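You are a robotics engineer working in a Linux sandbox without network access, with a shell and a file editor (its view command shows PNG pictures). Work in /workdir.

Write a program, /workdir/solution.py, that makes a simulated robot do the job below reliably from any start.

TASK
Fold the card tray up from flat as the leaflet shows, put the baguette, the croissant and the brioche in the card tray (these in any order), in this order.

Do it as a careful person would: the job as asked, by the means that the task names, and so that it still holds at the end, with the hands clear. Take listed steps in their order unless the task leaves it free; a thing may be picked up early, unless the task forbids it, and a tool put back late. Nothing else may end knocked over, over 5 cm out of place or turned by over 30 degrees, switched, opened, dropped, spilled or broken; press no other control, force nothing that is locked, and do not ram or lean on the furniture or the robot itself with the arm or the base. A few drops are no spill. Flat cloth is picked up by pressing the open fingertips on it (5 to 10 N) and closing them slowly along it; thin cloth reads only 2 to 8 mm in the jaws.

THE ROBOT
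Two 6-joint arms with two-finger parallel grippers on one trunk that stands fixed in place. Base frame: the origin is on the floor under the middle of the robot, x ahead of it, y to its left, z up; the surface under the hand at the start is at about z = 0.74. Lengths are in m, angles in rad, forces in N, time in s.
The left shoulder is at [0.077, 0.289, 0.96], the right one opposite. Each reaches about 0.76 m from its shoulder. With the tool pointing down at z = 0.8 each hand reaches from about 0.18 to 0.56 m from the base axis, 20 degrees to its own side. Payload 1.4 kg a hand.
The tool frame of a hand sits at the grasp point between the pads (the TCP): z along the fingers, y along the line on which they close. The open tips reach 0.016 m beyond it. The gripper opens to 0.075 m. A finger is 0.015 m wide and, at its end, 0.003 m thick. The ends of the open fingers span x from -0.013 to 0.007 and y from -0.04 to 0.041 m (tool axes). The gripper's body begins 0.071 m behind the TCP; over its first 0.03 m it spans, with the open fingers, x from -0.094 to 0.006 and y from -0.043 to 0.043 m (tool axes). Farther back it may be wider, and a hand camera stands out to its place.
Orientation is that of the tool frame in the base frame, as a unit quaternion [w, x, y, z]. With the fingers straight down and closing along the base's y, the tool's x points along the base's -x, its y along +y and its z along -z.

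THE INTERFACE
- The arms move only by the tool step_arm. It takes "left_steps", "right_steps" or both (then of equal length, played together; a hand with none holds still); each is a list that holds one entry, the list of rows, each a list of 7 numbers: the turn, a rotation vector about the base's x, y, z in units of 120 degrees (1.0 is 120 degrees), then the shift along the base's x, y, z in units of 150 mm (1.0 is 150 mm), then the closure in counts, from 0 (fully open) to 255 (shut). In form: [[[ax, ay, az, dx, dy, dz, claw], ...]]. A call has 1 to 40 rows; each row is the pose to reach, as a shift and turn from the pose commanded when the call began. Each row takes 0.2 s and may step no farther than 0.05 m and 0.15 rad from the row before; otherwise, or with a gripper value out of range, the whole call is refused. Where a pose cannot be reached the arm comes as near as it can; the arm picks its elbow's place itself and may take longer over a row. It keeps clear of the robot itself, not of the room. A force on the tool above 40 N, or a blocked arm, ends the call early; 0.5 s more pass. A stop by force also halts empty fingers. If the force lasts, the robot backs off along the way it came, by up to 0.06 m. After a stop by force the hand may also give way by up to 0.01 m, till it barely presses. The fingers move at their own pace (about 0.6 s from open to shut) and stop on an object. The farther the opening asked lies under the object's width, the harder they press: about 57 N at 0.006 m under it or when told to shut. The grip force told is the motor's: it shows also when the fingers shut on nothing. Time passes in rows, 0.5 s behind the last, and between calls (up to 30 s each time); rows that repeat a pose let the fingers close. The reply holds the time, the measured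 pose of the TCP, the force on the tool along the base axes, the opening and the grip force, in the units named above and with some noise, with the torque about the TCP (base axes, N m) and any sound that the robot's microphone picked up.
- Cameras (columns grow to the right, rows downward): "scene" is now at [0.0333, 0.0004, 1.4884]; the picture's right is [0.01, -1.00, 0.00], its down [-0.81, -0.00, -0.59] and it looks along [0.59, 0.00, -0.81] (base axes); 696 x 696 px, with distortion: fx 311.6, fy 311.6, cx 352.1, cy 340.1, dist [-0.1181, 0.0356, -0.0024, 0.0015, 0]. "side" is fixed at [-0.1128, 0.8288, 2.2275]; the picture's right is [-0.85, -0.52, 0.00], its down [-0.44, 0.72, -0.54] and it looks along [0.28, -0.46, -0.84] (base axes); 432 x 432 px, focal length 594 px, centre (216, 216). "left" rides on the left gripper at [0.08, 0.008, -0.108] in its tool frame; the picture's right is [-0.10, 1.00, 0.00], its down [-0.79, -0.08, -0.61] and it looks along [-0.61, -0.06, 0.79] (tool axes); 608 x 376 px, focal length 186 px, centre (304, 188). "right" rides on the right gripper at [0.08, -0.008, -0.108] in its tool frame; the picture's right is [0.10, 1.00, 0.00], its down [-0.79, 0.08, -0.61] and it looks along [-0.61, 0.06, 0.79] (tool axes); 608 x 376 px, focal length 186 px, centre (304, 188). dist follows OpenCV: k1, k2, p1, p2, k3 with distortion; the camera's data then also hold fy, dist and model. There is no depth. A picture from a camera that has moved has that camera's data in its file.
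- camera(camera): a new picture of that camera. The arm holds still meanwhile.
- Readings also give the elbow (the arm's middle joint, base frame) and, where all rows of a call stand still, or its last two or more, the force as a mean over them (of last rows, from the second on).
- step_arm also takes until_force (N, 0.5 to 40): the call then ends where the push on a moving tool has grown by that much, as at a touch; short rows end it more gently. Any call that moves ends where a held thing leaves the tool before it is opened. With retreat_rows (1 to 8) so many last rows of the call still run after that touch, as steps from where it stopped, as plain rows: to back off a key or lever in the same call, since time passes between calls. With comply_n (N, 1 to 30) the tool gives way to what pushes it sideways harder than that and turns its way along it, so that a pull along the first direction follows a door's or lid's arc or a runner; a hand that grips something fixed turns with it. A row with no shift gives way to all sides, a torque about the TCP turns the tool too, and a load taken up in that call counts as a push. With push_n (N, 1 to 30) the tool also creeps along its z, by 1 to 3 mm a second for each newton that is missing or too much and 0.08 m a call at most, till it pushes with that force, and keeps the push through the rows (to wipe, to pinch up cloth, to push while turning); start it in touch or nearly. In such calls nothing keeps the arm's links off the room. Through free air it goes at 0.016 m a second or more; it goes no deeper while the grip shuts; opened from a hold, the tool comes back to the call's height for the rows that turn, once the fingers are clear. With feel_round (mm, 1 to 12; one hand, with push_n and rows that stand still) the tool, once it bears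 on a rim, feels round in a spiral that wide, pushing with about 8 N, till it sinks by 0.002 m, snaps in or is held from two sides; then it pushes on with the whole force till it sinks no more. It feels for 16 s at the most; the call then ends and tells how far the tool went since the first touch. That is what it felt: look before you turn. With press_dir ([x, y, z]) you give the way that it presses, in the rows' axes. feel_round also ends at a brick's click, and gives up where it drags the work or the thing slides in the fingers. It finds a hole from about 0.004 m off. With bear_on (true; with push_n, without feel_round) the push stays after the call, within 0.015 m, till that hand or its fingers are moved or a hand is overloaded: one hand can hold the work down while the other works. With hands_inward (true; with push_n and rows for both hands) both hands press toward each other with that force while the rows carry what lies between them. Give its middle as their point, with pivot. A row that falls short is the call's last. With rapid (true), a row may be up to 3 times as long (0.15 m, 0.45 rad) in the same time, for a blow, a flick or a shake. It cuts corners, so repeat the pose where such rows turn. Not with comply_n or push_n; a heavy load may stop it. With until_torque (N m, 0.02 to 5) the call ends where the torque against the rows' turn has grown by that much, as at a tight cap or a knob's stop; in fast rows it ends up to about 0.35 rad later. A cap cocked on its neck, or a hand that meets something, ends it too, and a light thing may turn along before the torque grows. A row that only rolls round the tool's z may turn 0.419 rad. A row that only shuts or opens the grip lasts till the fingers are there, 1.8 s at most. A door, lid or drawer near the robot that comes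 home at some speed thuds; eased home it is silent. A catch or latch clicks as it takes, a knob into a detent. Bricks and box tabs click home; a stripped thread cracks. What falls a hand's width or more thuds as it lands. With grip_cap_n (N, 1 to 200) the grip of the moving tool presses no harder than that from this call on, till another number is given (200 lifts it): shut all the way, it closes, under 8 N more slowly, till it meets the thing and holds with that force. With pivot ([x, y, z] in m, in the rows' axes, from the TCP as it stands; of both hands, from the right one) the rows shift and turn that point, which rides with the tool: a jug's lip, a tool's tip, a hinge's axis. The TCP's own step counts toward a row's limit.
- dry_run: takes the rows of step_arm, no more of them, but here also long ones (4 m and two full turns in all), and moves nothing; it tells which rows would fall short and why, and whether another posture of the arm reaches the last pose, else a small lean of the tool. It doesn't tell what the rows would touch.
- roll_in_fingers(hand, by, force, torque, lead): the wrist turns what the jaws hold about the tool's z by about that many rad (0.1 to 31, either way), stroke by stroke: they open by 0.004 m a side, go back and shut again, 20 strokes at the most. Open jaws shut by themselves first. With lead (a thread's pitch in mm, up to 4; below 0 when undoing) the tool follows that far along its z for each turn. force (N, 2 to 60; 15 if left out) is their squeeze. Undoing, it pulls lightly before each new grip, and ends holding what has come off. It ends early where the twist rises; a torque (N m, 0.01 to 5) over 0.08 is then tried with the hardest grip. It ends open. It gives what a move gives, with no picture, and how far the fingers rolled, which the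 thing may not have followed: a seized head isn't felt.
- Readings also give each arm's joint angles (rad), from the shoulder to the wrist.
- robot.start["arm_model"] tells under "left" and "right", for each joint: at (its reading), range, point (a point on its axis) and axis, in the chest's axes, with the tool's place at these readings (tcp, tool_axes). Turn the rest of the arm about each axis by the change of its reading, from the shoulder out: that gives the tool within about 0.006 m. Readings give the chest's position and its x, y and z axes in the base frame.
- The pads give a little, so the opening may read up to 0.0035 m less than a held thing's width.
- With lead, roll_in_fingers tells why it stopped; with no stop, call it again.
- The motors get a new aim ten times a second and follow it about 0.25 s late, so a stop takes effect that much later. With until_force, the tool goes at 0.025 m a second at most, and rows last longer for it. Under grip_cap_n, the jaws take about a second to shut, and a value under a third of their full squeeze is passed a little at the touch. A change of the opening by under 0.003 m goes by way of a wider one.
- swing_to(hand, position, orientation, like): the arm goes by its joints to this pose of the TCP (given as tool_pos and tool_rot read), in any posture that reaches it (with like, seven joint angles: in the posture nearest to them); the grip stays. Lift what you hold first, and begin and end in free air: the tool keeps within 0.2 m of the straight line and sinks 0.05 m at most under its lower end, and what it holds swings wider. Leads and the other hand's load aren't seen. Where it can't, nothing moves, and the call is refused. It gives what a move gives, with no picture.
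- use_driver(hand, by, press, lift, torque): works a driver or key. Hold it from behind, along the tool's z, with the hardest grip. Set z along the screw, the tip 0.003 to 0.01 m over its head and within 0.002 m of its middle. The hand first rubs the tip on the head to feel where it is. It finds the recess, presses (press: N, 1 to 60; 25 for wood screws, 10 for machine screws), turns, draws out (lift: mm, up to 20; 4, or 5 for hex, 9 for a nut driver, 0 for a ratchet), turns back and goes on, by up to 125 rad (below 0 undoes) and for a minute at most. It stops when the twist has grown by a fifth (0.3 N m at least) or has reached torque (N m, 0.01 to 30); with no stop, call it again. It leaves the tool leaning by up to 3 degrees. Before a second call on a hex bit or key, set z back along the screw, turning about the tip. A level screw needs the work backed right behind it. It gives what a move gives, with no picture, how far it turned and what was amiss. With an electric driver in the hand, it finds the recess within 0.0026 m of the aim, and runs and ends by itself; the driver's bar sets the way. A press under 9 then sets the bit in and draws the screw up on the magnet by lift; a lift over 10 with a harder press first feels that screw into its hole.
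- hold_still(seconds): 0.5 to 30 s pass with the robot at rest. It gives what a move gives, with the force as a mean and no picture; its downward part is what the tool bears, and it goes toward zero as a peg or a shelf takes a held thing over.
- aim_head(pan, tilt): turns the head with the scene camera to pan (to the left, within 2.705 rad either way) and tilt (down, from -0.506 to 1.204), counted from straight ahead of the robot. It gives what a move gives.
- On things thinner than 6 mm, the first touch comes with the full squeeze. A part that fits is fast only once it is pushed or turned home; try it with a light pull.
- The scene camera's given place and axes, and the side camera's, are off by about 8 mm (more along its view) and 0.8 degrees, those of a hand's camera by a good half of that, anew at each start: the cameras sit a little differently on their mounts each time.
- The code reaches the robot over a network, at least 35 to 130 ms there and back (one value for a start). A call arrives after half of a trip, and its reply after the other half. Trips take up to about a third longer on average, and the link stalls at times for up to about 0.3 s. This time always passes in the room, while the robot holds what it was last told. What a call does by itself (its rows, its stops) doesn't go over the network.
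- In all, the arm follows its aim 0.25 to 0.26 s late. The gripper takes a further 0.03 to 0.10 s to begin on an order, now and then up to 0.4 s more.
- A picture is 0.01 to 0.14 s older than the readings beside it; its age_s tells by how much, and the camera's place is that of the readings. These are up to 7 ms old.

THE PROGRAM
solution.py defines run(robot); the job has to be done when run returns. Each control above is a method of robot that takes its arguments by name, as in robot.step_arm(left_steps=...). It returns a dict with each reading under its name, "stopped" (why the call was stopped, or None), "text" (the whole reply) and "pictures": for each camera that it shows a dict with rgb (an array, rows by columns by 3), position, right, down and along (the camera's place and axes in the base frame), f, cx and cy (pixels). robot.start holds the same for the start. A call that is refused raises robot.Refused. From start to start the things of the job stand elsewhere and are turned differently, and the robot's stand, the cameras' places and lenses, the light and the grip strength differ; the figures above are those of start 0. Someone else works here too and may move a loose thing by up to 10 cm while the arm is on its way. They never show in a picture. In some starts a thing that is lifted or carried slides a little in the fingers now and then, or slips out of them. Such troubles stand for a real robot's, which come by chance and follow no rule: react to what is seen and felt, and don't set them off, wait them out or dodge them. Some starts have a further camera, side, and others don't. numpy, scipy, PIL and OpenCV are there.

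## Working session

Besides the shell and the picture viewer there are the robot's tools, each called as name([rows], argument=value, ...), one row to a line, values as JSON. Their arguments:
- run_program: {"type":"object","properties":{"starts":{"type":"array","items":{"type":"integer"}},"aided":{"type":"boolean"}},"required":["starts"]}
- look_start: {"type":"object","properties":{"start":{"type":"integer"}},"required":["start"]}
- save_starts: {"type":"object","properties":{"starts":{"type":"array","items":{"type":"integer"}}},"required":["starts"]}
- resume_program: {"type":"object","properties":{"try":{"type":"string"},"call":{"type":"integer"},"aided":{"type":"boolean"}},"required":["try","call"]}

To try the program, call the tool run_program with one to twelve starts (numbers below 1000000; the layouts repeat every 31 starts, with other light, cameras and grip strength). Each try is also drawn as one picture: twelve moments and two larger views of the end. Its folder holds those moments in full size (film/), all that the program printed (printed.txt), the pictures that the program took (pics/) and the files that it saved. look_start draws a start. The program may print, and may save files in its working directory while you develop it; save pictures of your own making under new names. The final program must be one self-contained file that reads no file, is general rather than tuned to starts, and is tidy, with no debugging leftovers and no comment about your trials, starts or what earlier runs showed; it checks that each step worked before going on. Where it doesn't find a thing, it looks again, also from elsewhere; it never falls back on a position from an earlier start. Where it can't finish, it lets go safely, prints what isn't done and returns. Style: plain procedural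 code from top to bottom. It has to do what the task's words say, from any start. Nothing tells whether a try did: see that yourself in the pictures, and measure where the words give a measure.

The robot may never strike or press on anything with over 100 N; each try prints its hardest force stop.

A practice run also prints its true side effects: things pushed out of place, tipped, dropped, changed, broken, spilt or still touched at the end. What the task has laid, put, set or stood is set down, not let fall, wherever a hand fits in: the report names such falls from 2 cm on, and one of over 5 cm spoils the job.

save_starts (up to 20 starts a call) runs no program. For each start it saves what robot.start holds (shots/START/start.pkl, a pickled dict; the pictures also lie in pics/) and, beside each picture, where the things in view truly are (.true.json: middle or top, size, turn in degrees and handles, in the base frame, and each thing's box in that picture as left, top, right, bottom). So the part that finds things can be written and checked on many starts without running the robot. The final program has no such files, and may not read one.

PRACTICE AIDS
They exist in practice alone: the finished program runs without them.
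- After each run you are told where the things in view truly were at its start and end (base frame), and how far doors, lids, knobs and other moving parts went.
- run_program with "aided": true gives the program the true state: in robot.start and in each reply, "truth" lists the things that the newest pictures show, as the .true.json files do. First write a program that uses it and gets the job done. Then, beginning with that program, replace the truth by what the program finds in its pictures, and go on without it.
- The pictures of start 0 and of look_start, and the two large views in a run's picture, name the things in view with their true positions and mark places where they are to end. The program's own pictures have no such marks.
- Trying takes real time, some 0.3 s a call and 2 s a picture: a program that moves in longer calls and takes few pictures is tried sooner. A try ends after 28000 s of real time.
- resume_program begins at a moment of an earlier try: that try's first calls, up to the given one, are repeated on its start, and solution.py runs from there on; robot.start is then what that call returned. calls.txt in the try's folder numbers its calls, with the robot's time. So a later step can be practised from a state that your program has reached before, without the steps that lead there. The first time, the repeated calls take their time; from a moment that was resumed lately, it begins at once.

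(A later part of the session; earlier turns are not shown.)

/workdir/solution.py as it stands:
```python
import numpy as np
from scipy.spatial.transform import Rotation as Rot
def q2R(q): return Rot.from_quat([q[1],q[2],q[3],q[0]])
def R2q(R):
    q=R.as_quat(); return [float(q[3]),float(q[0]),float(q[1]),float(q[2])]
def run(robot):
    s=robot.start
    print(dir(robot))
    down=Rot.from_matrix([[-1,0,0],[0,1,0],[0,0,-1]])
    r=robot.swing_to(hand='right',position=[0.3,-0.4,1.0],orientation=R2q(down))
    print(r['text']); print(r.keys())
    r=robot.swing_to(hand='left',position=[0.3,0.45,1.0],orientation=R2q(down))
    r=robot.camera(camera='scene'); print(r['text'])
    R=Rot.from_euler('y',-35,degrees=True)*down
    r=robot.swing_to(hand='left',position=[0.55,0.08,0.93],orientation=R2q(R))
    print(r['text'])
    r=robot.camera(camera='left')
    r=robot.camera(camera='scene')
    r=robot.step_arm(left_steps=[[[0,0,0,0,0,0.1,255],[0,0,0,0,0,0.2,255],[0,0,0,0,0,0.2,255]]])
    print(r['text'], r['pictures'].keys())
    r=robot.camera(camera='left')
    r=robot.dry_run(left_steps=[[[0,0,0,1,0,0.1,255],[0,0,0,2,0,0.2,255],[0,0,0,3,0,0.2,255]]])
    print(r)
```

View /workdir/v/b.png

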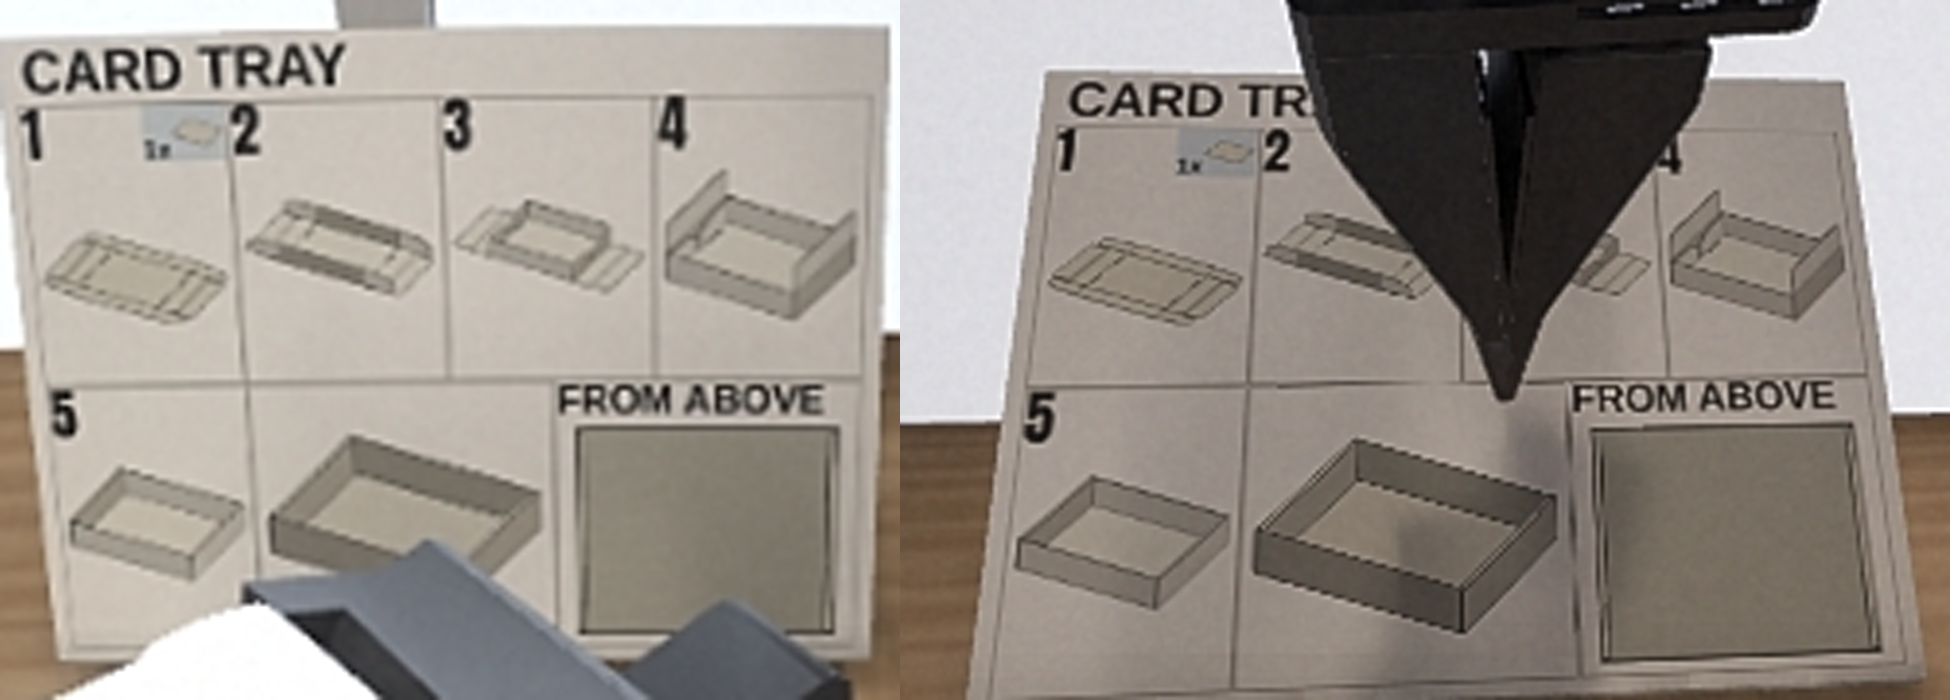

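```bash
cd /workdir; mkdir -p dev; cat > dev/lib0.py <<'E'
import numpy as np, cv2, pickle
from scipy.spatial.transform import Rotation as Rot
np.set_printoptions(precision=4,suppress=True,linewidth=200)
A=np.array
def q2R(q): return Rot.from_quat([q[1],q[2],q[3],q[0]])
def R2q(R):
    q=R.as_quat(); return [float(q[3]),float(q[0]),float(q[1]),float(q[2])]
DOWN=Rot.from_matrix([[-1,0,0],[0,1,0],[0,0,-1]])
def rz(d): return Rot.from_euler('z',d,degrees=True)
def rx(d): return Rot.from_euler('x',d,degrees=True)
def ry(d): return Rot.from_euler('y',d,degrees=True)
def rax(a,d): return Rot.from_rotvec(A(a,float)/np.linalg.norm(a)*np.radians(d))
class S: pass
def init(robot):
    S.robot=robot; S.last=robot.start; S.cmd={}; S.claw={}; S.log=[]; S.truth={}
    for h in ('left','right'):
        S.cmd[h]=meas(h); S.claw[h]=int(np.clip(round(255*(1-S.last[h+'_opening']/0.075)),0,255))
    note(robot.start)
def note(r):
    for t in r.get('truth',[]): S.truth[t['name']]=t
    if 'left_tool_pos' in r: S.last=r
    return r
def meas(h):
    return A(S.last[h+'_tool_pos']),q2R(S.last[h+'_tool_rot'])
def force(h): return A(S.last[h+'_wrist_force'])
def swing(h,p,R,**k):
    r=note(S.robot.swing_to(hand=h,position=[float(x) for x in p],orientation=R2q(R),**k)); S.cmd[h]=(A(p,float),R); return r
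def rows_for(h,pts,step,rstep):
    p0,R0=S.cmd[h]; p,R=p0,R0; c=S.claw[h]; out=[]
    for pt in pts:
        q=p if pt[0] is None else A(pt[0],float); Q=R if len(pt)<2 or pt[1] is None else pt[1]
        c2=c if len(pt)<3 or pt[2] is None else pt[2]
        rv=(Q*R.inv()).as_rotvec()
        n=max(1,int(np.ceil(np.linalg.norm(q-p)/step-1e-6)),int(np.ceil(np.linalg.norm(rv)/rstep-1e-6)))
        for i in range(1,n+1):
            out.append((p+(q-p)*i/n,Rot.from_rotvec(rv*i/n)*R,c2))
        p,R,c=q,Q,c2
    return out
def go(h,pts,step=0.03,rstep=0.12,**k):
    rows=rows_for(h,pts,step,rstep)
    while rows:
        part,rows=rows[:40],rows[40:]
        p0,R0=S.cmd[h]
        enc=[[float(x) for x in list((R*R0.inv()).as_rotvec()/np.radians(120))+list((p-p0)/0.15)]+[int(c)] for p,R,c in part]
        r=note(S.robot.step_arm(**{h+'_steps':[enc]},**k))
        S.cmd[h]=part[-1][:2]; S.claw[h]=part[-1][2]
        if r['stopped']:
            S.cmd[h]=meas(h); print('  STOP',r['stopped']); break
    return r
def extra(r):
    std=('t:','left_','right_','chest','head pan','left joints allow','right joints allow')
    return [l for l in r['text'].split('\n') if not l.startswith(std)]
def rep(h,tag=''):
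    p,R=meas(h); pc,Rc=S.cmd[h]
    print(f"{tag} t={S.last['t']} {h} p={p} err={np.round((p-pc)*1000,1)} rot={np.round(np.degrees((R*Rc.inv()).as_rotvec()),1)} F={force(h)} open={S.last[h+'_opening']} g={S.last[h+'_gripper_force']}",extra(S.last))
def pic(c):
    r=note(S.robot.camera(camera=c)); return r['pictures'][c]
SH={'front wall':'F','back wall':'B','right front ear':'RFe','right back ear':'RBe','left front ear':'LFe','left back ear':'LBe','right outer wall':'Ro','right wall top':'Rt','right inner wall':'Ri','left outer wall':'Lo','left wall top':'Lt','left inner wall':'Li'}
def ang(tag=''):
    T=S.truth; t=T['card tray']
    print('   ',tag,'tray',t['centre'],t['yaw'],'tilt',t['tilt'],' '.join(f"{v}={T['card tray '+k]['now']:.0f}" for k,v in SH.items() if 'card tray '+k in T))
def trayframe():
    t=S.truth['card tray']; y=(t['yaw']+180)%180-90   # yaw of the short axis (pointing away from the robot)
    return A(t['centre']),rz(y)
E
cat > dev/kin.py <<'E'
import numpy as np,pickle
from scipy.spatial.transform import Rotation as Rot
from scipy.optimize import least_squares
M=pickle.load(open('/workdir/shots/0/start.pkl','rb'))['arm_model']
def fk(h,q,full=False):
    m=M[h]; R=np.eye(3); t=np.zeros(3); pts=[]
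    for i in range(7):
        a=np.array(m['axis'][i]); p=np.array(m['point'][i]); pts.append(R@p+t+[0,0,.96])
        if i==2: continue
        Ri=Rot.from_rotvec(a/np.linalg.norm(a)*(q[i]-m['at'][i])).as_matrix()
        t=R@(p-Ri@p)+t; R=R@Ri
    out=R@np.array(m['tcp'])+t+[0,0,.96], R@np.array(m['tool_axes']).T
    return out+(pts,) if full else out
def ik(h,p,R,q0=None):
    m=M[h]; idx=[0,1,3,4,5,6]; lo=np.array([m['range'][i][0] for i in idx]); hi=np.array([m['range'][i][1] for i in idx])
    q0=np.array(m['at'] if q0 is None else q0)[idx]
    def f(x):
        q=np.zeros(7); q[idx]=x; a,B=fk(h,q)
        return np.r_[a-p,0.2*Rot.from_matrix(B@R.as_matrix().T).as_rotvec()]
    s=least_squares(f,np.clip(q0,lo+1e-4,hi-1e-4),bounds=(lo,hi)); q=np.zeros(7); q[idx]=s.x
    return q,np.linalg.norm(s.fun)
E
cat > dev/e1.py <<'E'
def run(robot):
    init(robot)
    # left hand as a model for the right camera
    swing('left',[0.40,0.10,0.95],DOWN)
    go('left',[(None,None,0)]*3); rep('left')
    P=[]
    for name,yaw,claw in [('side',0,0),('sideB',0,255),('front',90,255),('frontO',90,0),('back',-90,128)]:
        go('left',[([0.40,0.10,0.95],rz(yaw)*DOWN,claw),(None,None,claw),(None,None,claw),(None,None,claw)])
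        if name=='side':
            # camera looks along +y
            R=rz(90)*ry(-30)*DOWN
            swing('right',[0.40,-0.03,0.88],R); go('right',[(None,None,0)]*2); rep('right')
        p=pic('right'); P.append((name,p,meas('left'),meas('right')))
    pickle.dump(P,open('fing.pkl','wb'))
    swing('right',[0.3,-0.25,0.95],DOWN)
    go('left',[([0.40,0.10,0.85],DOWN,255)]); rep('left')
    go('left',[([0.40,0.10,0.78],DOWN,255)]); rep('left')
    for z in (0.77,0.765,0.76,0.757,0.754,0.751,0.748,0.744,0.74,0.735,0.75,0.76,0.77):
        go('left',[([0.40,0.10,z],DOWN,255)]*3); rep('left',z)
    pic('left')
    for y in (0.101,0.102,0.104,0.106,0.11,0.12,0.119,0.118,0.116,0.112,0.10):
        go('left',[([0.40,y,0.77],DOWN,255)]); rep('left',y)
    for x in (0.401,0.402,0.404,0.406,0.41,0.42,0.419,0.418,0.416,0.412,0.40):
        go('left',[([x,0.1,0.77],DOWN,255)]); rep('left',x)
    r=go('left',[([0.40,0.10,0.73],DOWN,255)],until_force=4); rep('left'); print(r['text'])
    r=go('left',[(None,None,255)]*3); rep('left')
    r=go('left',[(None,None,255)]*5,push_n=8,bear_on=True); rep('left'); print(r['text'])
    ang()
E
cat > mk.sh <<'E'
#!/bin/sh
cd /workdir; cat "$@" > solution.py; python3 -m py_compile solution.py
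E
chmod +x mk.sh; ./mk.sh dev/lib0.py dev/e1.py; python3 -c "import mujoco" ; python3 - <<'E'
import sys; sys.path.insert(0,'dev')
from kin import *; from lib0 import *
print(ik('right',A([0.40,-0.03,0.88]),rz(90)*ry(-30)*DOWN))
print(ik('left',A([0.40,0.1,0.95]),rz(90)*DOWN),ik('left',A([0.40,0.1,0.95]),rz(-90)*DOWN))
E
```

```text
(array([ 0.5847,  0.4921,  0.    ,  1.6253,  0.7157,  1.1407, -0.9182]), np.float64(2.2295219875451655e-13))
(array([0.4302, 0.3972, 0.    , 1.4659, 1.2783, 1.5709, 2.0009]), np.float64(6.033574441780664e-10)) (array([ 0.6225,  0.5881,  0.    ,  1.1807,  1.3727,  1.5709, -0.9484]), np.float64(7.744833322956349e-08))
```

run_program(starts=[1], aided=true)

```text
start 1: the program ran to its end; ended at 64 s after 56 calls; force stops 0; side effects: card tray is still touched; picture: runs/004_start1/film.png
truly, at the start (base frame, m): card tray middle [0.413, 0.098, 0.741], turned -84.0 degrees; baguette middle [0.496, -0.276, 0.77], turned -59.0 degrees; card tray inside top [0.417, 0.098, 0.742], turned -84.0 degrees; croissant middle [0.587, -0.426, 0.771], turned -59.0 degrees; brioche middle [0.515, -0.365, 0.78], turned -59.0 degrees; card tray front wall middle [0.303, 0.086, 0.741], turned to 0.0 degrees (shut 90.0, open 0.0); card tray right front ear middle [0.32, -0.061, 0.741], turned to 0.0 degrees (shut 90.0, open 0.0); card tray right outer wall middle [0.427, -0.035, 0.741], turned to 0.0 degrees (shut 90.0, open 0.0); card tray right wall top middle [0.43, -0.059, 0.741], turned to 0.0 degrees (shut 90.0, open 0.0); card tray right inner wall middle [0.432, -0.083, 0.741], turned to 0.0 degrees (shut 90.0, open 0.0); card tray left front ear middle [0.289, 0.233, 0.741], turned to 0.0 degrees (shut 90.0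, open 0.0); card tray left outer wall middle [0.4, 0.23, 0.741], turned to 0.0 degrees (shut 90.0, open 0.0); card tray left wall top middle [0.397, 0.254, 0.741], turned to 0.0 degrees (shut 90.0, open 0.0); card tray back wall middle [0.523, 0.109, 0.741], turned to 0.0 degrees (shut 90.0, open 0.0); card tray right back ear middle [0.537, -0.038, 0.741], turned to 0.0 degrees (shut 90.0, open 0.0); card tray left inner wall middle [0.394, 0.278, 0.741], turned to 0.0 degrees (shut 90.0, open 0.0)
truly, at the end (base frame, m): card tray middle [0.413, 0.098, 0.741], turned -84.0 degrees; baguette middle [0.496, -0.276, 0.77], turned -59.0 degrees; card tray inside top [0.417, 0.098, 0.742], turned -84.0 degrees; croissant middle [0.587, -0.426, 0.771], turned -59.0 degrees; brioche middle [0.515, -0.365, 0.78], turned -59.0 degrees; card tray front wall middle [0.303, 0.086, 0.741], turned to 0.0 degrees (shut 90.0, open 0.0); card tray back wall middle [0.523, 0.109, 0.741], turned to 0.0 degrees (shut 90.0, open 0.0); card tray left outer wall middle [0.399, 0.23, 0.741], turned to 0.0 degrees (shut 90.0, open 0.0); card tray right outer wall middle [0.427, -0.035, 0.741], turned to 0.0 degrees (shut 90.0, open 0.0); card tray left wall top middle [0.397, 0.254, 0.741], turned to -0.0 degrees (shut 90.0, open 0.0); card tray right wall top middle [0.429, -0.059, 0.741], turned to -0.0 degrees (shut 90.0, open 0.0); card tray left front ear middle [0.289, 0.234, 0.741], turned to 0.0 degrees (shut 90.0, open 0.0); card tray left inner wall middle [0.394, 0.278, 0.741], turned to -0.0 degrees (shut 90.0, open 0.0); card tray right front ear middle [0.32, -0.061, 0.741], turned to 0.0 degrees (shut 90.0, open 0.0); card tray left back ear middle [0.506, 0.256, 0.741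], turned to 0.0 degrees (shut 90.0, open 0.0); card tray right inner wall middle [0.432, -0.083, 0.741], turned to -0.0 degrees (shut 90.0, open 0.0)
truly, parts that move: card tray front wall turns from 90 (shut) to 0 (open) degrees: 0 at the start, 0 to 0 on the way, 0 at the end; card tray right front ear turns from 90 (shut) to 0 (open) degrees: 0 at the start, 0 to 0 on the way, 0 at the end; card tray right outer wall turns from 90 (shut) to 0 (open) degrees: 0 at the start, 0 to 0 on the way, 0 at the end; card tray right wall top turns from 90 (shut) to 0 (open) degrees: 0 at the start, 0 to 0 on the way, -0 at the end; card tray right inner wall turns from 90 (shut) to 0 (open) degrees: 0 at the start, 0 to 0 on the way, -0 at the end; card tray left front ear turns from 90 (shut) to 0 (open) degrees: 0 at the start, 0 to 0 on the way, 0 at the end; card tray left outer wall turns from 90 (shut) to 0 (open) degrees: 0 at the start, 0 to 0 on the way, 0 at the end; card tray left wall top turns from 90 (shut) to 0 (open) degrees: 0 at the start, 0 to 0 on the way, -0 at the end
[0.4018 0.1029 0.7587] err=[0. 0. 0.] rot=[0. 0. 0.] F=[ 3.6 -1.5  0.4] open=0.0 g=39.3 ["stopped in row 2 (left hand): the force on the tool changed by as much as was asked; the commanded pose now lies on the row's line, as far along as the tool got"]
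t: 61.4
left_tool_pos: [0.4018, 0.1029, 0.7587]
left_tool_rot: [-0.003, -0.031, 0.999, 0.003]
left_wrist_force: [3.6, -1.5, 0.4]
left_wrist_torque: [0.08, 0.01, -0.05]
left_opening: 0.0
left_gripper_force: 39.3
left_joint angles: [0.468, 0.859, 0.0, 1.51, 0.78, 1.574, 0.531]
left_elbow: [0.2561, 0.2009, 1.1322]
right_tool_pos: [0.3033, -0.2482, 0.9506]
right_tool_rot: [0.006, -0.004, 1.0, 0.006]
right_wrist_force: [0.7, 0.6, 0.0]
right_wrist_torque: [-0.02, -0.02, 0.03]
right_opening: 0.075
right_gripper_force: 0.0
right_joint angles: [0.175, 0.07, 0.0, 1.868, 1.19, 1.56, 0.166]
right_elbow: [0.0979, -0.293, 1.223]
left joints allow a turn about the tool's z of: [2.618, -1.396]
chest position: [0.0001, 0.0001, 0.9601]
chest axes: [[1.0, 0.0, 0.0], [0.0, 1.0, 0.0], [0.0, 0.0, 1.0]]
head pan, tilt: [-0.073, 0.972]
stopped in row 2 (left hand): the force on the tool changed by as much as was asked; the commanded pose now lies on the row's line, as far along as the tool got
 t=62.6 left p=[0.4016 0.1026 0.7588] err=[-0.2 -0.3  0.1] rot=[0. 0. 0.] F=[ 4.1 -2.2  0.4] open=0.0 g=39.6 []
 t=64.2 left p=[0.4015 0.1023 0.758 ] err=[-0.3 -0.6 -0.7] rot=[-0.   0.  -0.1] F=[3.1 0.4 6.7] open=0.0 g=39.1 []
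t: 64.2
left_tool_pos: [0.4015, 0.1023, 0.758]
left_tool_rot: [-0.003, -0.03, 1.0, 0.003]
left_wrist_force: [3.1, 0.4, 6.7]
left_mean force: [2.79, 0.15, 3.63]
left_still pressing with: 8
left_wrist_torque: [-0.01, 0.1, -0.01]
left_opening: 0.0
left_gripper_force: 39.1
left_joint angles: [0.469, 0.86, 0.0, 1.511, 0.777, 1.574, 0.531]
left_elbow: [0.2561, 0.2001, 1.132]
right_tool_pos: [0.3033, -0.2482, 0.9506]
right_tool_rot: [0.006, -0.004, 1.0, 0.006]
right_wrist_force: [0.7, 0.6, 0.0]
right_mean force: [0.05, 0.25, -0.21]
right_wrist_torque: [0.03, -0.05, 0.0]
right_opening: 0.075
right_gripper_force: 0.1
right_joint angles: [0.175, 0.07, 0.0, 1.868, 1.19, 1.56, 0.166]
right_elbow: [0.0979, -0.293, 1.223]
left joints allow a turn about the tool's z of: [2.618, -1.396]
chest position: [-0.0, 0.0001, 0.9601]
chest axes: [[1.0, 0.0, 0.0001], [0.0, 1.0, 0.0], [-0.0001, 0.0, 1.0]]
head pan, tilt: [-0.073, 0.972]
     tray [0.413, 0.098, 0.741] -84.0 tilt 0 F=0 B=0 RFe=0 RBe=0 LFe=0 LBe=0 Ro=0 Rt=-0 Ri=-0 Lo=0 Lt=-0 Li=-0
```

```bash
cd /workdir; head -42 runs/004_start1/printed.txt | cut -c1-170; ls runs/004_start1; python3 - <<'E'
import pickle,cv2,numpy as np
P=pickle.load(open('runs/004_start1/fing.pkl','rb'))
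ims=[cv2.resize(p['rgb'][::-1,::-1][0:300,130:480].copy(),None,fx=1.7,fy=1.7,interpolation=cv2.INTER_CUBIC) for n,p,_,_ in P]
import glob
l=cv2.imread(sorted(glob.glob('runs/004_start1/pics/*_left.png'))[-1])[:,:,::-1]
ims.append(cv2.resize(l[0:300,130:480].copy(),None,fx=1.7,fy=1.7,interpolation=cv2.INTER_CUBIC))
M=np.vstack([np.hstack(ims[:3]),np.hstack(ims[3:])])
cv2.imwrite('v/a.png',(255*(M[:,:,::-1]/255.)**0.6).astype(np.uint8))
E
```

```text
 t=2.2 left p=[0.4003 0.1027 0.953 ] err=[0.3 2.7 3. ] rot=[-0.2 -0.8  0.8] F=[-6.3  4.4 -2.2] open=0.075 g=0.0 []
 t=6.3 right p=[ 0.3951 -0.0327  0.8813] err=[-4.9 -2.7  1.3] rot=[-0.9  0.2 -0.5] F=[-2.9 -0.9  0.1] open=0.075 g=0.1 []
 t=25.3 left p=[0.4015 0.0978 0.8609] err=[ 1.5 -2.2 10.9] rot=[ 0.  -0.7  1.6] F=[-0.3 -0.4  3. ] open=0.0 g=39.2 []
 t=26.5 left p=[0.3986 0.0979 0.789 ] err=[-1.4 -2.1  9. ] rot=[ 0.5 -0.1  2.9] F=[ 0.1 -1.3  2. ] open=0.0 g=38.6 []
0.77 t=27.7 left p=[0.4038 0.0954 0.7801] err=[ 3.8 -4.6 10.1] rot=[-0.2 -1.1  2.7] F=[-0.3 -1.   1.7] open=0.0 g=39.1 []
0.765 t=28.9 left p=[0.4041 0.0953 0.7755] err=[ 4.1 -4.7 10.5] rot=[-0.3 -1.3  2.7] F=[-0.7 -0.9  2.4] open=0.0 g=39.2 []
0.76 t=30.1 left p=[0.404  0.0954 0.7699] err=[ 4.  -4.6  9.9] rot=[-0.2 -1.1  2.9] F=[-0.4 -0.3  2.7] open=0.0 g=39.3 []
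0.757 t=31.2 left p=[0.4039 0.0957 0.7682] err=[ 3.9 -4.3 11.2] rot=[-0.3 -1.4  2.9] F=[-0.3  0.3  1.8] open=0.0 g=38.8 []
0.754 t=32.4 left p=[0.404  0.0957 0.7647] err=[ 4.  -4.3 10.7] rot=[-0.3 -1.4  2.9] F=[-0.7  0.3  3. ] open=0.0 g=39.8 []
0.751 t=33.6 left p=[0.4037 0.0958 0.7603] err=[ 3.7 -4.2  9.3] rot=[-0.2 -1.   2.9] F=[-1.6 -0.4  1.5] open=0.0 g=39.1 []
0.748 t=34.8 left p=[0.4042 0.0956 0.7584] err=[ 4.2 -4.4 10.4] rot=[-0.3 -1.3  2.9] F=[ 0.1 -1.4  1.8] open=0.0 g=39.4 []
0.744 t=36.0 left p=[0.4043 0.0956 0.7582] err=[ 4.3 -4.4 14.2] rot=[-0.3 -1.3  2.9] F=[-1.2 -1.2  4.5] open=0.0 g=39.9 []
0.74 t=37.2 left p=[0.4042 0.0956 0.758 ] err=[ 4.2 -4.4 18. ] rot=[-0.3 -1.3  3. ] F=[-0.5 -0.4  5.2] open=0.0 g=39.3 []
0.735 t=38.4 left p=[0.4041 0.0956 0.7576] err=[ 4.1 -4.4 22.6] rot=[-0.5 -1.3  3. ] F=[-1.1  0.1  8.4] open=0.0 g=39.7 []
0.75 t=39.5 left p=[0.4045 0.0956 0.7583] err=[ 4.5 -4.4  8.3] rot=[-0.5 -1.3  3. ] F=[0.  0.6 3.6] open=0.0 g=39.3 []
0.76 t=40.7 left p=[0.4038 0.096  0.7591] err=[ 3.8 -4.  -0.9] rot=[-0.3 -1.1  3.1] F=[ 1.4 -1.6  0.5] open=0.0 g=38.6 []
0.77 t=41.9 left p=[0.3961 0.1002 0.7607] err=[-3.9  0.2 -9.3] rot=[0.6 0.7 3.1] F=[ 3.3 -1.9 -3.3] open=0.0 g=39.3 []
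0.101 t=42.8 left p=[0.3961 0.1003 0.7608] err=[-3.9 -0.7 -9.2] rot=[0.6 0.7 3.1] F=[ 1.8 -1.4 -3.2] open=0.0 g=39.3 []
0.102 t=43.6 left p=[0.3962 0.1004 0.7609] err=[-3.8 -1.6 -9.1] rot=[0.6 0.7 3.1] F=[ 2.  -1.2 -1.9] open=0.0 g=39.1 []
0.104 t=44.4 left p=[0.3971 0.1013 0.7613] err=[-2.9 -2.7 -8.7] rot=[0.6 0.6 3.3] F=[ 4.8 -2.6 -1.8] open=0.0 g=38.9 []
0.106 t=45.1 left p=[0.3973 0.103  0.762 ] err=[-2.7 -3.  -8. ] rot=[0.6 0.7 3.4] F=[ 6.  -3.4 -1.9] open=0.0 g=39.6 []
0.11 t=45.9 left p=[0.3961 0.1076 0.7608] err=[-3.9 -2.4 -9.2] rot=[0.8 1.  4. ] F=[ 5.6 -4.1 -2.4] open=0.0 g=39.3 []
0.12 t=46.7 left p=[0.3942 0.1188 0.7614] err=[-5.8 -1.2 -8.6] rot=[1.  1.5 4.1] F=[ 5.4 -4.3 -2. ] open=0.0 g=39.6 []
0.119 t=47.5 left p=[0.3948 0.1189 0.7616] err=[-5.2 -0.1 -8.4] rot=[0.9 1.5 4. ] F=[ 5.1 -3.5 -2.9] open=0.0 g=39.5 []
0.118 t=48.3 left p=[0.3947 0.1187 0.7616] err=[-5.3  0.7 -8.4] rot=[0.9 1.5 4. ] F=[ 4.2 -2.6 -1.5] open=0.0 g=38.4 []
0.116 t=49.1 left p=[0.3946 0.1185 0.7616] err=[-5.4  2.5 -8.4] rot=[0.9 1.5 4. ] F=[ 3.4 -1.3 -0.7] open=0.0 g=39.1 []
0.112 t=49.9 left p=[0.3939 0.117  0.7619] err=[-6.1  5.  -8.1] rot=[0.9 1.5 3.7] F=[-0.7  1.  -1.9] open=0.0 g=39.8 []
0.1 t=50.7 left p=[0.3988 0.1038 0.7671] err=[-1.2  3.8 -2.9] rot=[0.2 0.1 3.3] F=[-2.7  1.7 -0.5] open=0.0 g=39.2 []
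0.401 t=51.5 left p=[0.3985 0.1037 0.7672] err=[-2.5  3.7 -2.8] rot=[0.3 0.1 3.4] F=[-2.8  2.4 -0.8] open=0.0 g=39.4 []
0.402 t=52.3 left p=[0.4012 0.1025 0.769 ] err=[-0.8  2.5 -1. ] rot=[ 0.1 -0.2  3.6] F=[-3.2  2.1  0.6] open=0.0 g=39.6 []
0.404 t=53.1 left p=[0.4041 0.101  0.7713] err=[0.1 1.  1.3] rot=[-0.1 -0.5  3.6] F=[-4.   2.9  0.3] open=0.0 g=38.3 []
0.406 t=53.9 left p=[0.406  0.1007 0.7729] err=[0.  0.7 2.9] rot=[-0.2 -0.6  3.6] F=[-5.4  2.2  0.2] open=0.0 g=39.4 []
0.41 t=54.6 left p=[0.4116 0.0992 0.7758] err=[ 1.6 -0.8  5.8] rot=[-0.5 -1.1  3.7] F=[-5.3  2.3  1.6] open=0.0 g=39.1 []
0.42 t=55.5 left p=[0.4202 0.0957 0.7753] err=[ 0.2 -4.3  5.3] rot=[-0.5 -1.3  3.8] F=[-6.6  2.6  1.4] open=0.0 g=39.2 []
0.419 t=56.3 left p=[0.4195 0.0962 0.7751] err=[ 0.5 -3.8  5.1] rot=[-0.2 -0.9  3.8] F=[-4.6  0.7  0.9] open=0.0 g=39.2 []
0.418 t=57.1 left p=[0.4195 0.0962 0.7751] err=[ 1.5 -3.8  5.1] rot=[-0.2 -0.9  3.8] F=[-4.1  2.3  1.5] open=0.0 g=39.0 []
0.416 t=57.9 left p=[0.4196 0.0961 0.7751] err=[ 3.6 -3.9  5.1] rot=[-0.3 -0.9  3.8] F=[-1.4 -0.1  1.5] open=0.0 g=38.8 []
0.412 t=58.7 left p=[0.4147 0.0986 0.7724] err=[ 2.7 -1.4  2.4] rot=[ 0.  -0.2  3.8] F=[ 2.4 -2.   0.3] open=0.0 g=39.0 []
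0.4 t=59.7 left p=[0.3954 0.1059 0.7599] err=[ -4.6   5.9 -10.1] rot=[1.3 2.1 3.6] F=[ 5.7 -2.7 -3.1] open=0.0 g=38.9 []
  STOP stopped in row 2 (left hand): the force on the tool changed by as much as was asked; the commanded pose now lies on the row's line, as far along as the tool got
 t=61.4 left p=[0.4018 0.1029 0.7587] err=[0. 0. 0.] rot=[0. 0. 0.] F=[ 3.6 -1.5  0.4] open=0.0 g=39.3 ["stopped in row 2 (left hand): the force on the tool changed by as
t: 61.4
calls.txt
film
film.png
fing.pkl
pics
printed.txt
solution.py
```

View /workdir/v/a.png

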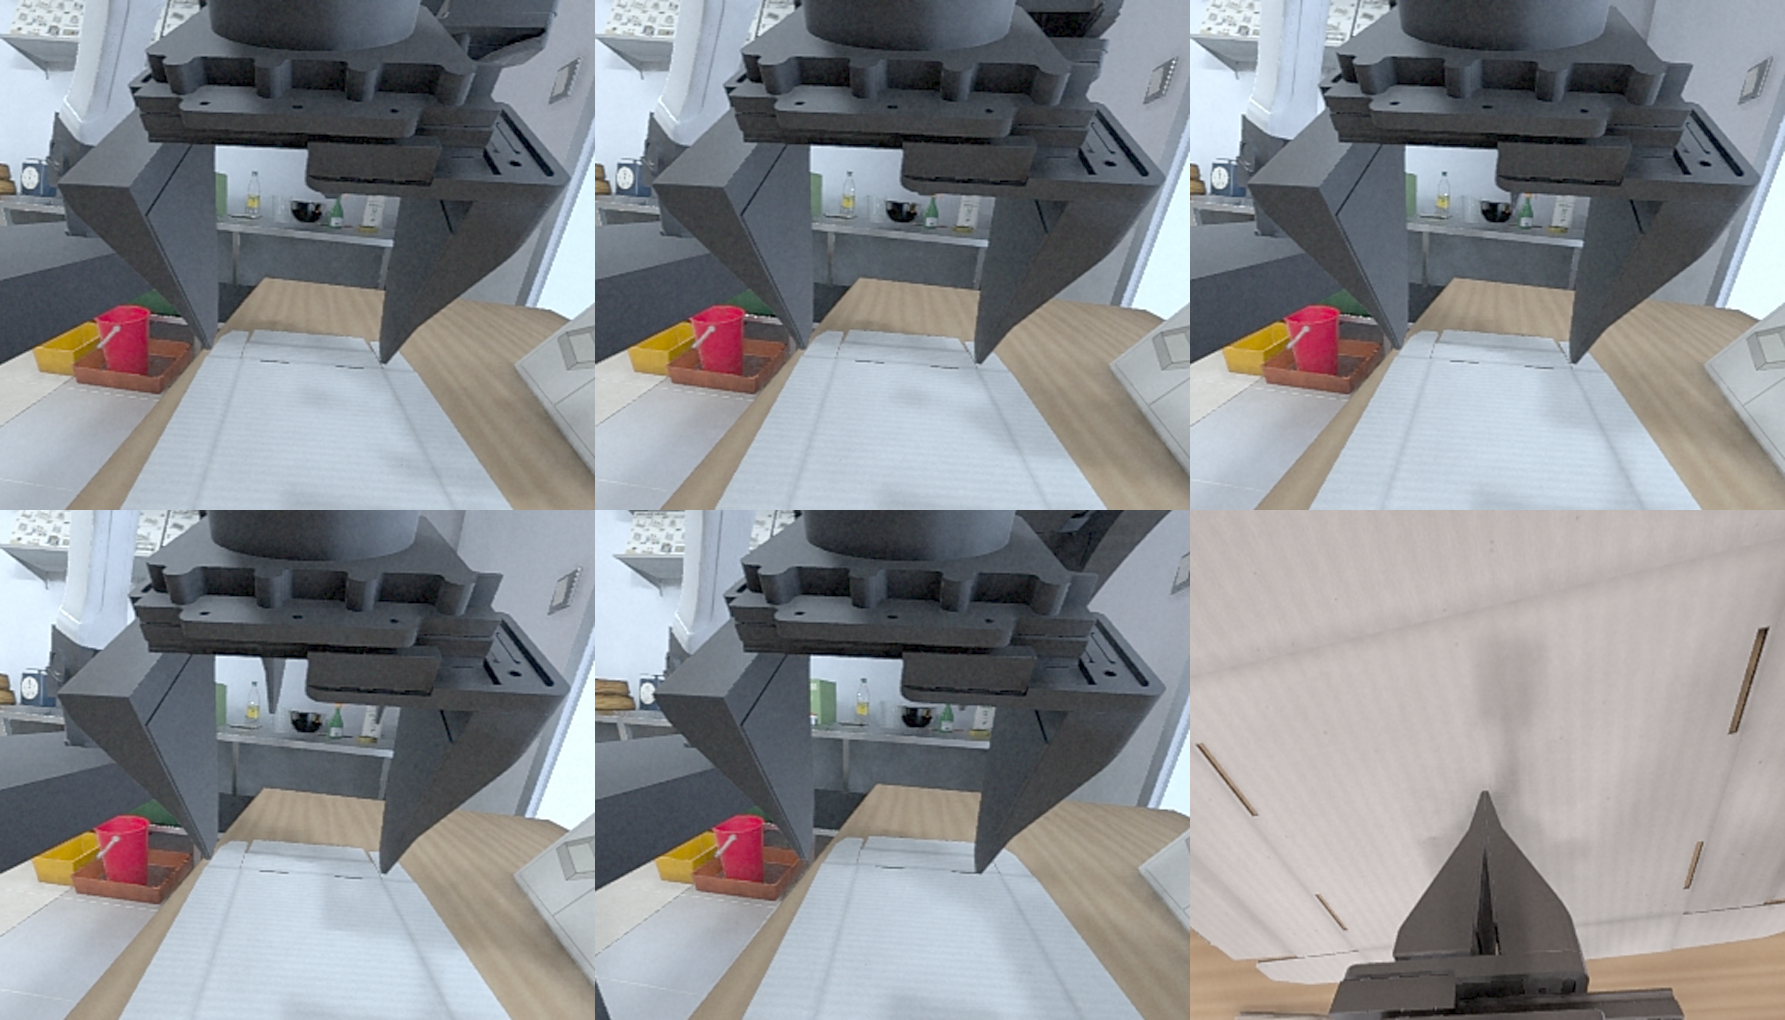

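```bash
cd /workdir; cat > dev/e2.py <<'E'
def run(robot):
    init(robot)
    rng=np.random.default_rng(1); L=[]
    swing('right',[0.3,-0.4,0.95],DOWN)
    for h,c in (('left',A([0.38,0.15,0.87])),('right',A([0.36,-0.25,0.92]))):
        swing(h,c,DOWN)
        for i in range(45):
            if i%3==0:
                p=c+rng.uniform(-1,1,3)*[0.08,0.1,0.03]; R=rz(rng.uniform(-50,50))*ry(rng.uniform(-30,10))*rx(rng.uniform(-20,20))*DOWN
                go(h,[(p,R,255)])
            elif i%3==1: go(h,[(None,None,255)]*3)
            else:
                p=p+rng.uniform(-1,1,3)*0.015; R=Rot.from_rotvec(rng.uniform(-1,1,3)*0.06)*R
                go(h,[(p,R,255)],step=0.005)
            L.append((h,S.cmd[h][0],S.cmd[h][1].as_matrix(),{k:v for k,v in S.last.items() if k not in('truth','pictures')}))
            if i%3==1 and h=='left': L[-1][3]['pic']=pic('left')
        if h=='left': swing('left',[0.3,0.4,0.95],DOWN)
    pickle.dump((L,robot.start['arm_model'],S.truth),open('id.pkl','wb'))
    # the left hand as a model for the right camera
    swing('right',[0.28,-0.08,0.93],rz(90)*ry(-20)*DOWN); go('right',[(None,None,0)]*2)
    P=[]
    for name,yaw,claw in [('side',0,0),('sideB',0,255),('front',90,255),('frontO',90,0),('back',-90,128)]:
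        go('left',[([0.42,0.10,0.85],rz(yaw)*DOWN,claw),(None,None,claw),(None,None,claw),(None,None,claw)])
        p=pic('right'); P.append((name,p,meas('left'),meas('right')))
    pickle.dump(P,open('fing.pkl','wb'))
E
./mk.sh dev/lib0.py dev/e2.py
```

```text
(no output)
```

run_program(starts=[1,20], aided=true)

```text
start 1: the program ran to its end; ended at 163 s after 121 calls; force stops 0; side effects: none; picture: runs/005_start1/film.png
truly, at the start (base frame, m): card tray middle [0.413, 0.098, 0.741], turned -84.0 degrees; baguette middle [0.496, -0.276, 0.77], turned -59.0 degrees; card tray inside top [0.417, 0.098, 0.742], turned -84.0 degrees; croissant middle [0.587, -0.426, 0.771], turned -59.0 degrees; brioche middle [0.515, -0.365, 0.78], turned -59.0 degrees; card tray front wall middle [0.303, 0.086, 0.741], turned to 0.0 degrees (shut 90.0, open 0.0); card tray right front ear middle [0.32, -0.061, 0.741], turned to 0.0 degrees (shut 90.0, open 0.0); card tray right outer wall middle [0.427, -0.035, 0.741], turned to 0.0 degrees (shut 90.0, open 0.0); card tray right wall top middle [0.43, -0.059, 0.741], turned to 0.0 degrees (shut 90.0, open 0.0); card tray right inner wall middle [0.432, -0.083, 0.741], turned to 0.0 degrees (shut 90.0, open 0.0); card tray left front ear middle [0.289, 0.233, 0.741], turned to 0.0 degrees (shut 90.0, open 0.0); card tray left outer wall middle [0.4, 0.23, 0.741], turned to 0.0 degrees (shut 90.0, open 0.0); card tray left wall top middle [0.397, 0.254, 0.741], turned to 0.0 degrees (shut 90.0, open 0.0); card tray back wall middle [0.523, 0.109, 0.741], turned to 0.0 degrees (shut 90.0, open 0.0); card tray right back ear middle [0.537, -0.038, 0.741], turned to 0.0 degrees (shut 90.0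, open 0.0); card tray left inner wall middle [0.394, 0.278, 0.741], turned to 0.0 degrees (shut 90.0, open 0.0)
truly, at the end (base frame, m): card tray middle [0.413, 0.098, 0.741], turned -84.0 degrees; baguette middle [0.496, -0.276, 0.77], turned -59.0 degrees; card tray inside top [0.417, 0.098, 0.742], turned -84.0 degrees; croissant middle [0.587, -0.426, 0.771], turned -59.0 degrees; brioche middle [0.515, -0.365, 0.78], turned -59.0 degrees; card tray back wall middle [0.523, 0.109, 0.741], turned to 0.0 degrees (shut 90.0, open 0.0); card tray front wall middle [0.303, 0.086, 0.741], turned to 0.0 degrees (shut 90.0, open 0.0); card tray left outer wall middle [0.4, 0.23, 0.741], turned to 0.0 degrees (shut 90.0, open 0.0); card tray right outer wall middle [0.427, -0.035, 0.741], turned to 0.0 degrees (shut 90.0, open 0.0); card tray left wall top middle [0.397, 0.254, 0.741], turned to 0.0 degrees (shut 90.0, open 0.0); card tray right wall top middle [0.43, -0.059, 0.741], turned to 0.0 degrees (shut 90.0, open 0.0); card tray right front ear middle [0.32, -0.061, 0.741], turned to 0.0 degrees (shut 90.0, open 0.0); card tray left back ear middle [0.506, 0.256, 0.741], turned to 0.0 degrees (shut 90.0, open 0.0); card tray left inner wall middle [0.394, 0.278, 0.741], turned to 0.0 degrees (shut 90.0, open 0.0); card tray right back ear middle [0.537, -0.038, 0.741], turned to 0.0 degrees (shut 90.0, open 0.0); card tray left front ear middle [0.289, 0.233, 0.741], turned to 0.0 degrees (shut 90.0, open 0.0)
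truly, parts that move: card tray front wall turns from 90 (shut) to 0 (open) degrees: 0 at the start, 0 to 0 on the way, 0 at the end; card tray right front ear turns from 90 (shut) to 0 (open) degrees: 0 at the start, 0 to 0 on the way, 0 at the end; card tray right outer wall turns from 90 (shut) to 0 (open) degrees: 0 at the start, 0 to 0 on the way, 0 at the end; card tray right wall top turns from 90 (shut) to 0 (open) degrees: 0 at the start, 0 to 0 on the way, 0 at the end; card tray right inner wall turns from 90 (shut) to 0 (open) degrees: 0 at the start, 0 to 0 on the way, 0 at the end; card tray left front ear turns from 90 (shut) to 0 (open) degrees: 0 at the start, 0 to 0 on the way, 0 at the end; card tray left outer wall turns from 90 (shut) to 0 (open) degrees: 0 at the start, 0 to 0 on the way, 0 at the end; card tray left wall top turns from 90 (shut) to 0 (open) degrees: 0 at the start, 0 to 0 on the way, 0 at the end

start 20: the program ran to its end; ended at 166 s after 121 calls; force stops 0; side effects: none; picture: runs/005_start20/film.png
truly, at the start (base frame, m): card tray middle [0.389, 0.123, 0.741], turned -83.0 degrees; baguette middle [0.581, -0.311, 0.77], turned 173.0 degrees; card tray inside top [0.393, 0.123, 0.742], turned -83.0 degrees; croissant middle [0.407, -0.291, 0.771], turned 173.0 degrees; brioche middle [0.499, -0.271, 0.78], turned 173.0 degrees; card tray front wall middle [0.279, 0.109, 0.741], turned to 0.0 degrees (shut 90.0, open 0.0); card tray right front ear middle [0.3, -0.038, 0.741], turned to 0.0 degrees (shut 90.0, open 0.0); wooden bread board middle [0.494, -0.301, 0.746], turned 173.0 degrees; card tray right outer wall middle [0.406, -0.009, 0.741], turned to 0.0 degrees (shut 90.0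, open 0.0); card tray right wall top middle [0.409, -0.033, 0.741], turned to 0.0 degrees (shut 90.0, open 0.0); card tray right inner wall middle [0.412, -0.057, 0.741], turned to 0.0 degrees (shut 90.0, open 0.0); card tray left front ear middle [0.262, 0.256, 0.741], turned to 0.0 degrees (shut 90.0, open 0.0); card tray left outer wall middle [0.372, 0.255, 0.741], turned to 0.0 degrees (shut 90.0, open 0.0); card tray left wall top middle [0.369, 0.279, 0.741], turned to 0.0 degrees (shut 90.0, open 0.0); card tray back wall middle [0.499, 0.137, 0.741], turned to 0.0 degrees (shut 90.0, open 0.0); card tray right back ear middle [0.516, -0.01, 0.741], turned to 0.0 degrees (shut 90.0, open 0.0)
truly, at the end (base frame, m): card tray middle [0.389, 0.123, 0.741], turned -83.0 degrees; baguette middle [0.581, -0.311, 0.77], turned 173.0 degrees; card tray inside top [0.393, 0.123, 0.742], turned -83.0 degrees; croissant middle [0.407, -0.291, 0.771], turned 173.0 degrees; brioche middle [0.499, -0.271, 0.78], turned 173.0 degrees; card tray back wall middle [0.499, 0.137, 0.741], turned to 0.0 degrees (shut 90.0, open 0.0); card tray right outer wall middle [0.406, -0.009, 0.741], turned to 0.0 degrees (shut 90.0, open 0.0); card tray right wall top middle [0.409, -0.033, 0.741], turned to 0.0 degrees (shut 90.0, open 0.0); card tray front wall middle [0.279, 0.109, 0.741], turned to 0.0 degrees (shut 90.0, open 0.0); card tray right back ear middle [0.516, -0.01, 0.741], turned to 0.0 degrees (shut 90.0, open 0.0); card tray left outer wall middle [0.372, 0.255, 0.741], turned to 0.0 degrees (shut 90.0, open 0.0); card tray right inner wall middle [0.412, -0.057, 0.741], turned to 0.0 degrees (shut 90.0, open 0.0); card tray right front ear middle [0.3, -0.038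, 0.741], turned to 0.0 degrees (shut 90.0, open 0.0); card tray left wall top middle [0.369, 0.279, 0.741], turned to 0.0 degrees (shut 90.0, open 0.0); card tray left back ear middle [0.479, 0.284, 0.741], turned to 0.0 degrees (shut 90.0, open 0.0); card tray left inner wall middle [0.366, 0.303, 0.741], turned to 0.0 degrees (shut 90.0, open 0.0)
truly, parts that move: card tray front wall turns from 90 (shut) to 0 (open) degrees: 0 at the start, 0 to 0 on the way, 0 at the end; card tray right front ear turns from 90 (shut) to 0 (open) degrees: 0 at the start, 0 to 0 on the way, 0 at the end; card tray right outer wall turns from 90 (shut) to 0 (open) degrees: 0 at the start, 0 to 0 on the way, 0 at the end; card tray right wall top turns from 90 (shut) to 0 (open) degrees: 0 at the start, 0 to 0 on the way, 0 at the end; card tray right inner wall turns from 90 (shut) to 0 (open) degrees: 0 at the start, 0 to 0 on the way, 0 at the end; card tray left front ear turns from 90 (shut) to 0 (open) degrees: 0 at the start, 0 to 0 on the way, 0 at the end; card tray left outer wall turns from 90 (shut) to 0 (open) degrees: 0 at the start, 0 to 0 on the way, 0 at the end; card tray left wall top turns from 90 (shut) to 0 (open) degrees: 0 at the start, 0 to 0 on the way, 0 at the end
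```

```bash
cd /workdir; cat > dev/fitk.py <<'E'
import pickle,numpy as np,sys
from scipy.spatial.transform import Rotation as Rot
from scipy.optimize import least_squares
np.set_printoptions(precision=4,suppress=True,linewidth=200)
sys.path.insert(0,'dev')
from lib0 import *
# ideal chain: J1 at (0.06,+-0.3), J2 0.02 out at z=.96
def fk(h,q,P):
    s=1 if h=='left' else -1
    L1,L2,e,a5,b5,d6,tx,tz,r0,z0=P
    R=Rot.from_rotvec([0,0,-s*q[0]]); p=A([0.06,s*0.3,z0])+R.apply([r0,0,0])
    R=R*Rot.from_rotvec([0,q[1],0]); p=p+R.apply([0,0,L1])
    R=R*Rot.from_rotvec([0,q[2],0]); p=p+R.apply([-e,0,L2])
    R=R*Rot.from_rotvec([0,q[3],0]); p=p+R.apply([0,0,a5])
    R=R*Rot.from_rotvec([-s*(q[4]-np.pi/2)*SG5,0,0])
    R=R*Rot.from_rotvec([0,0,-s*q[5]]); p=p+R.apply([tx,0,tz])
    return p,R
D=[]
for s in (1,20):
    L,M,T=pickle.load(open(f'runs/005_start{s}/id.pkl','rb'))
    for h,pc,Rc,r in L: D.append((s,h,pc,Rot.from_matrix(Rc),A(r[h+'_joint angles'])[[0,1,3,4,5,6]],A(r[h+'_tool_pos']),q2R(r[h+'_tool_rot'])))
for SG5 in (1,-1):
  for hh in ('left','right'):
    def res(P):
        o=[]
        for s,h,pc,Rc,q,p,R in D:
            if h!=hh: continue
            a,B=fk(h,q,P); o+=list(a-p)+list(0.1*(B*R.inv()).as_rotvec())
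        return A(o)
    f=least_squares(res,[.264,.245,.06,.07,0,0,.044,.17,.02,.96])
    print(SG5,hh,f.x,np.sqrt(np.mean(f.fun.reshape(-1,6)**2,0))*1000)
E
python3 dev/fitk.py; python3 - <<'E'
import pickle,cv2,numpy as np
P=pickle.load(open('runs/005_start1/fing.pkl','rb'))
ims=[cv2.resize(p['rgb'][::-1,::-1][30:300,130:480].copy(),None,fx=1.7,fy=1.7,interpolation=cv2.INTER_CUBIC) for n,p,_,_ in P]
ims.append(ims[0]*0)
M=np.vstack([np.hstack(ims[:3]),np.hstack(ims[3:])])
cv2.imwrite('v/a.png',(255*(M[:,:,::-1]/255.)**0.6).astype(np.uint8))
E
```

```text
1 left [ 0.264   0.2449  0.0603  0.0738 -0.8988 -0.5322  0.0439  0.1663  0.02    0.9595] [0.2488 0.2331 0.2312 0.1005 0.1244 0.122 ]
1 right [0.2642 0.245  0.0604 0.074  1.0331 0.1539 0.0439 0.1662 0.0197 0.9594] [0.2388 0.2242 0.2595 0.1086 0.1201 0.1211]
-1 left [ 0.2668  0.2467  0.072   0.3961 -0.4676  1.4031  0.0401 -0.1619  0.0077  0.9453] [ 1.6027  2.0304  6.694  37.4765 19.515   8.9584]
-1 right [ 0.27    0.2263  0.0661  0.4037  2.8285  1.0444  0.0443 -0.1636  0.0324  0.9427] [ 1.5379  1.2305  7.329  54.3843 16.8636 12.8923]
```

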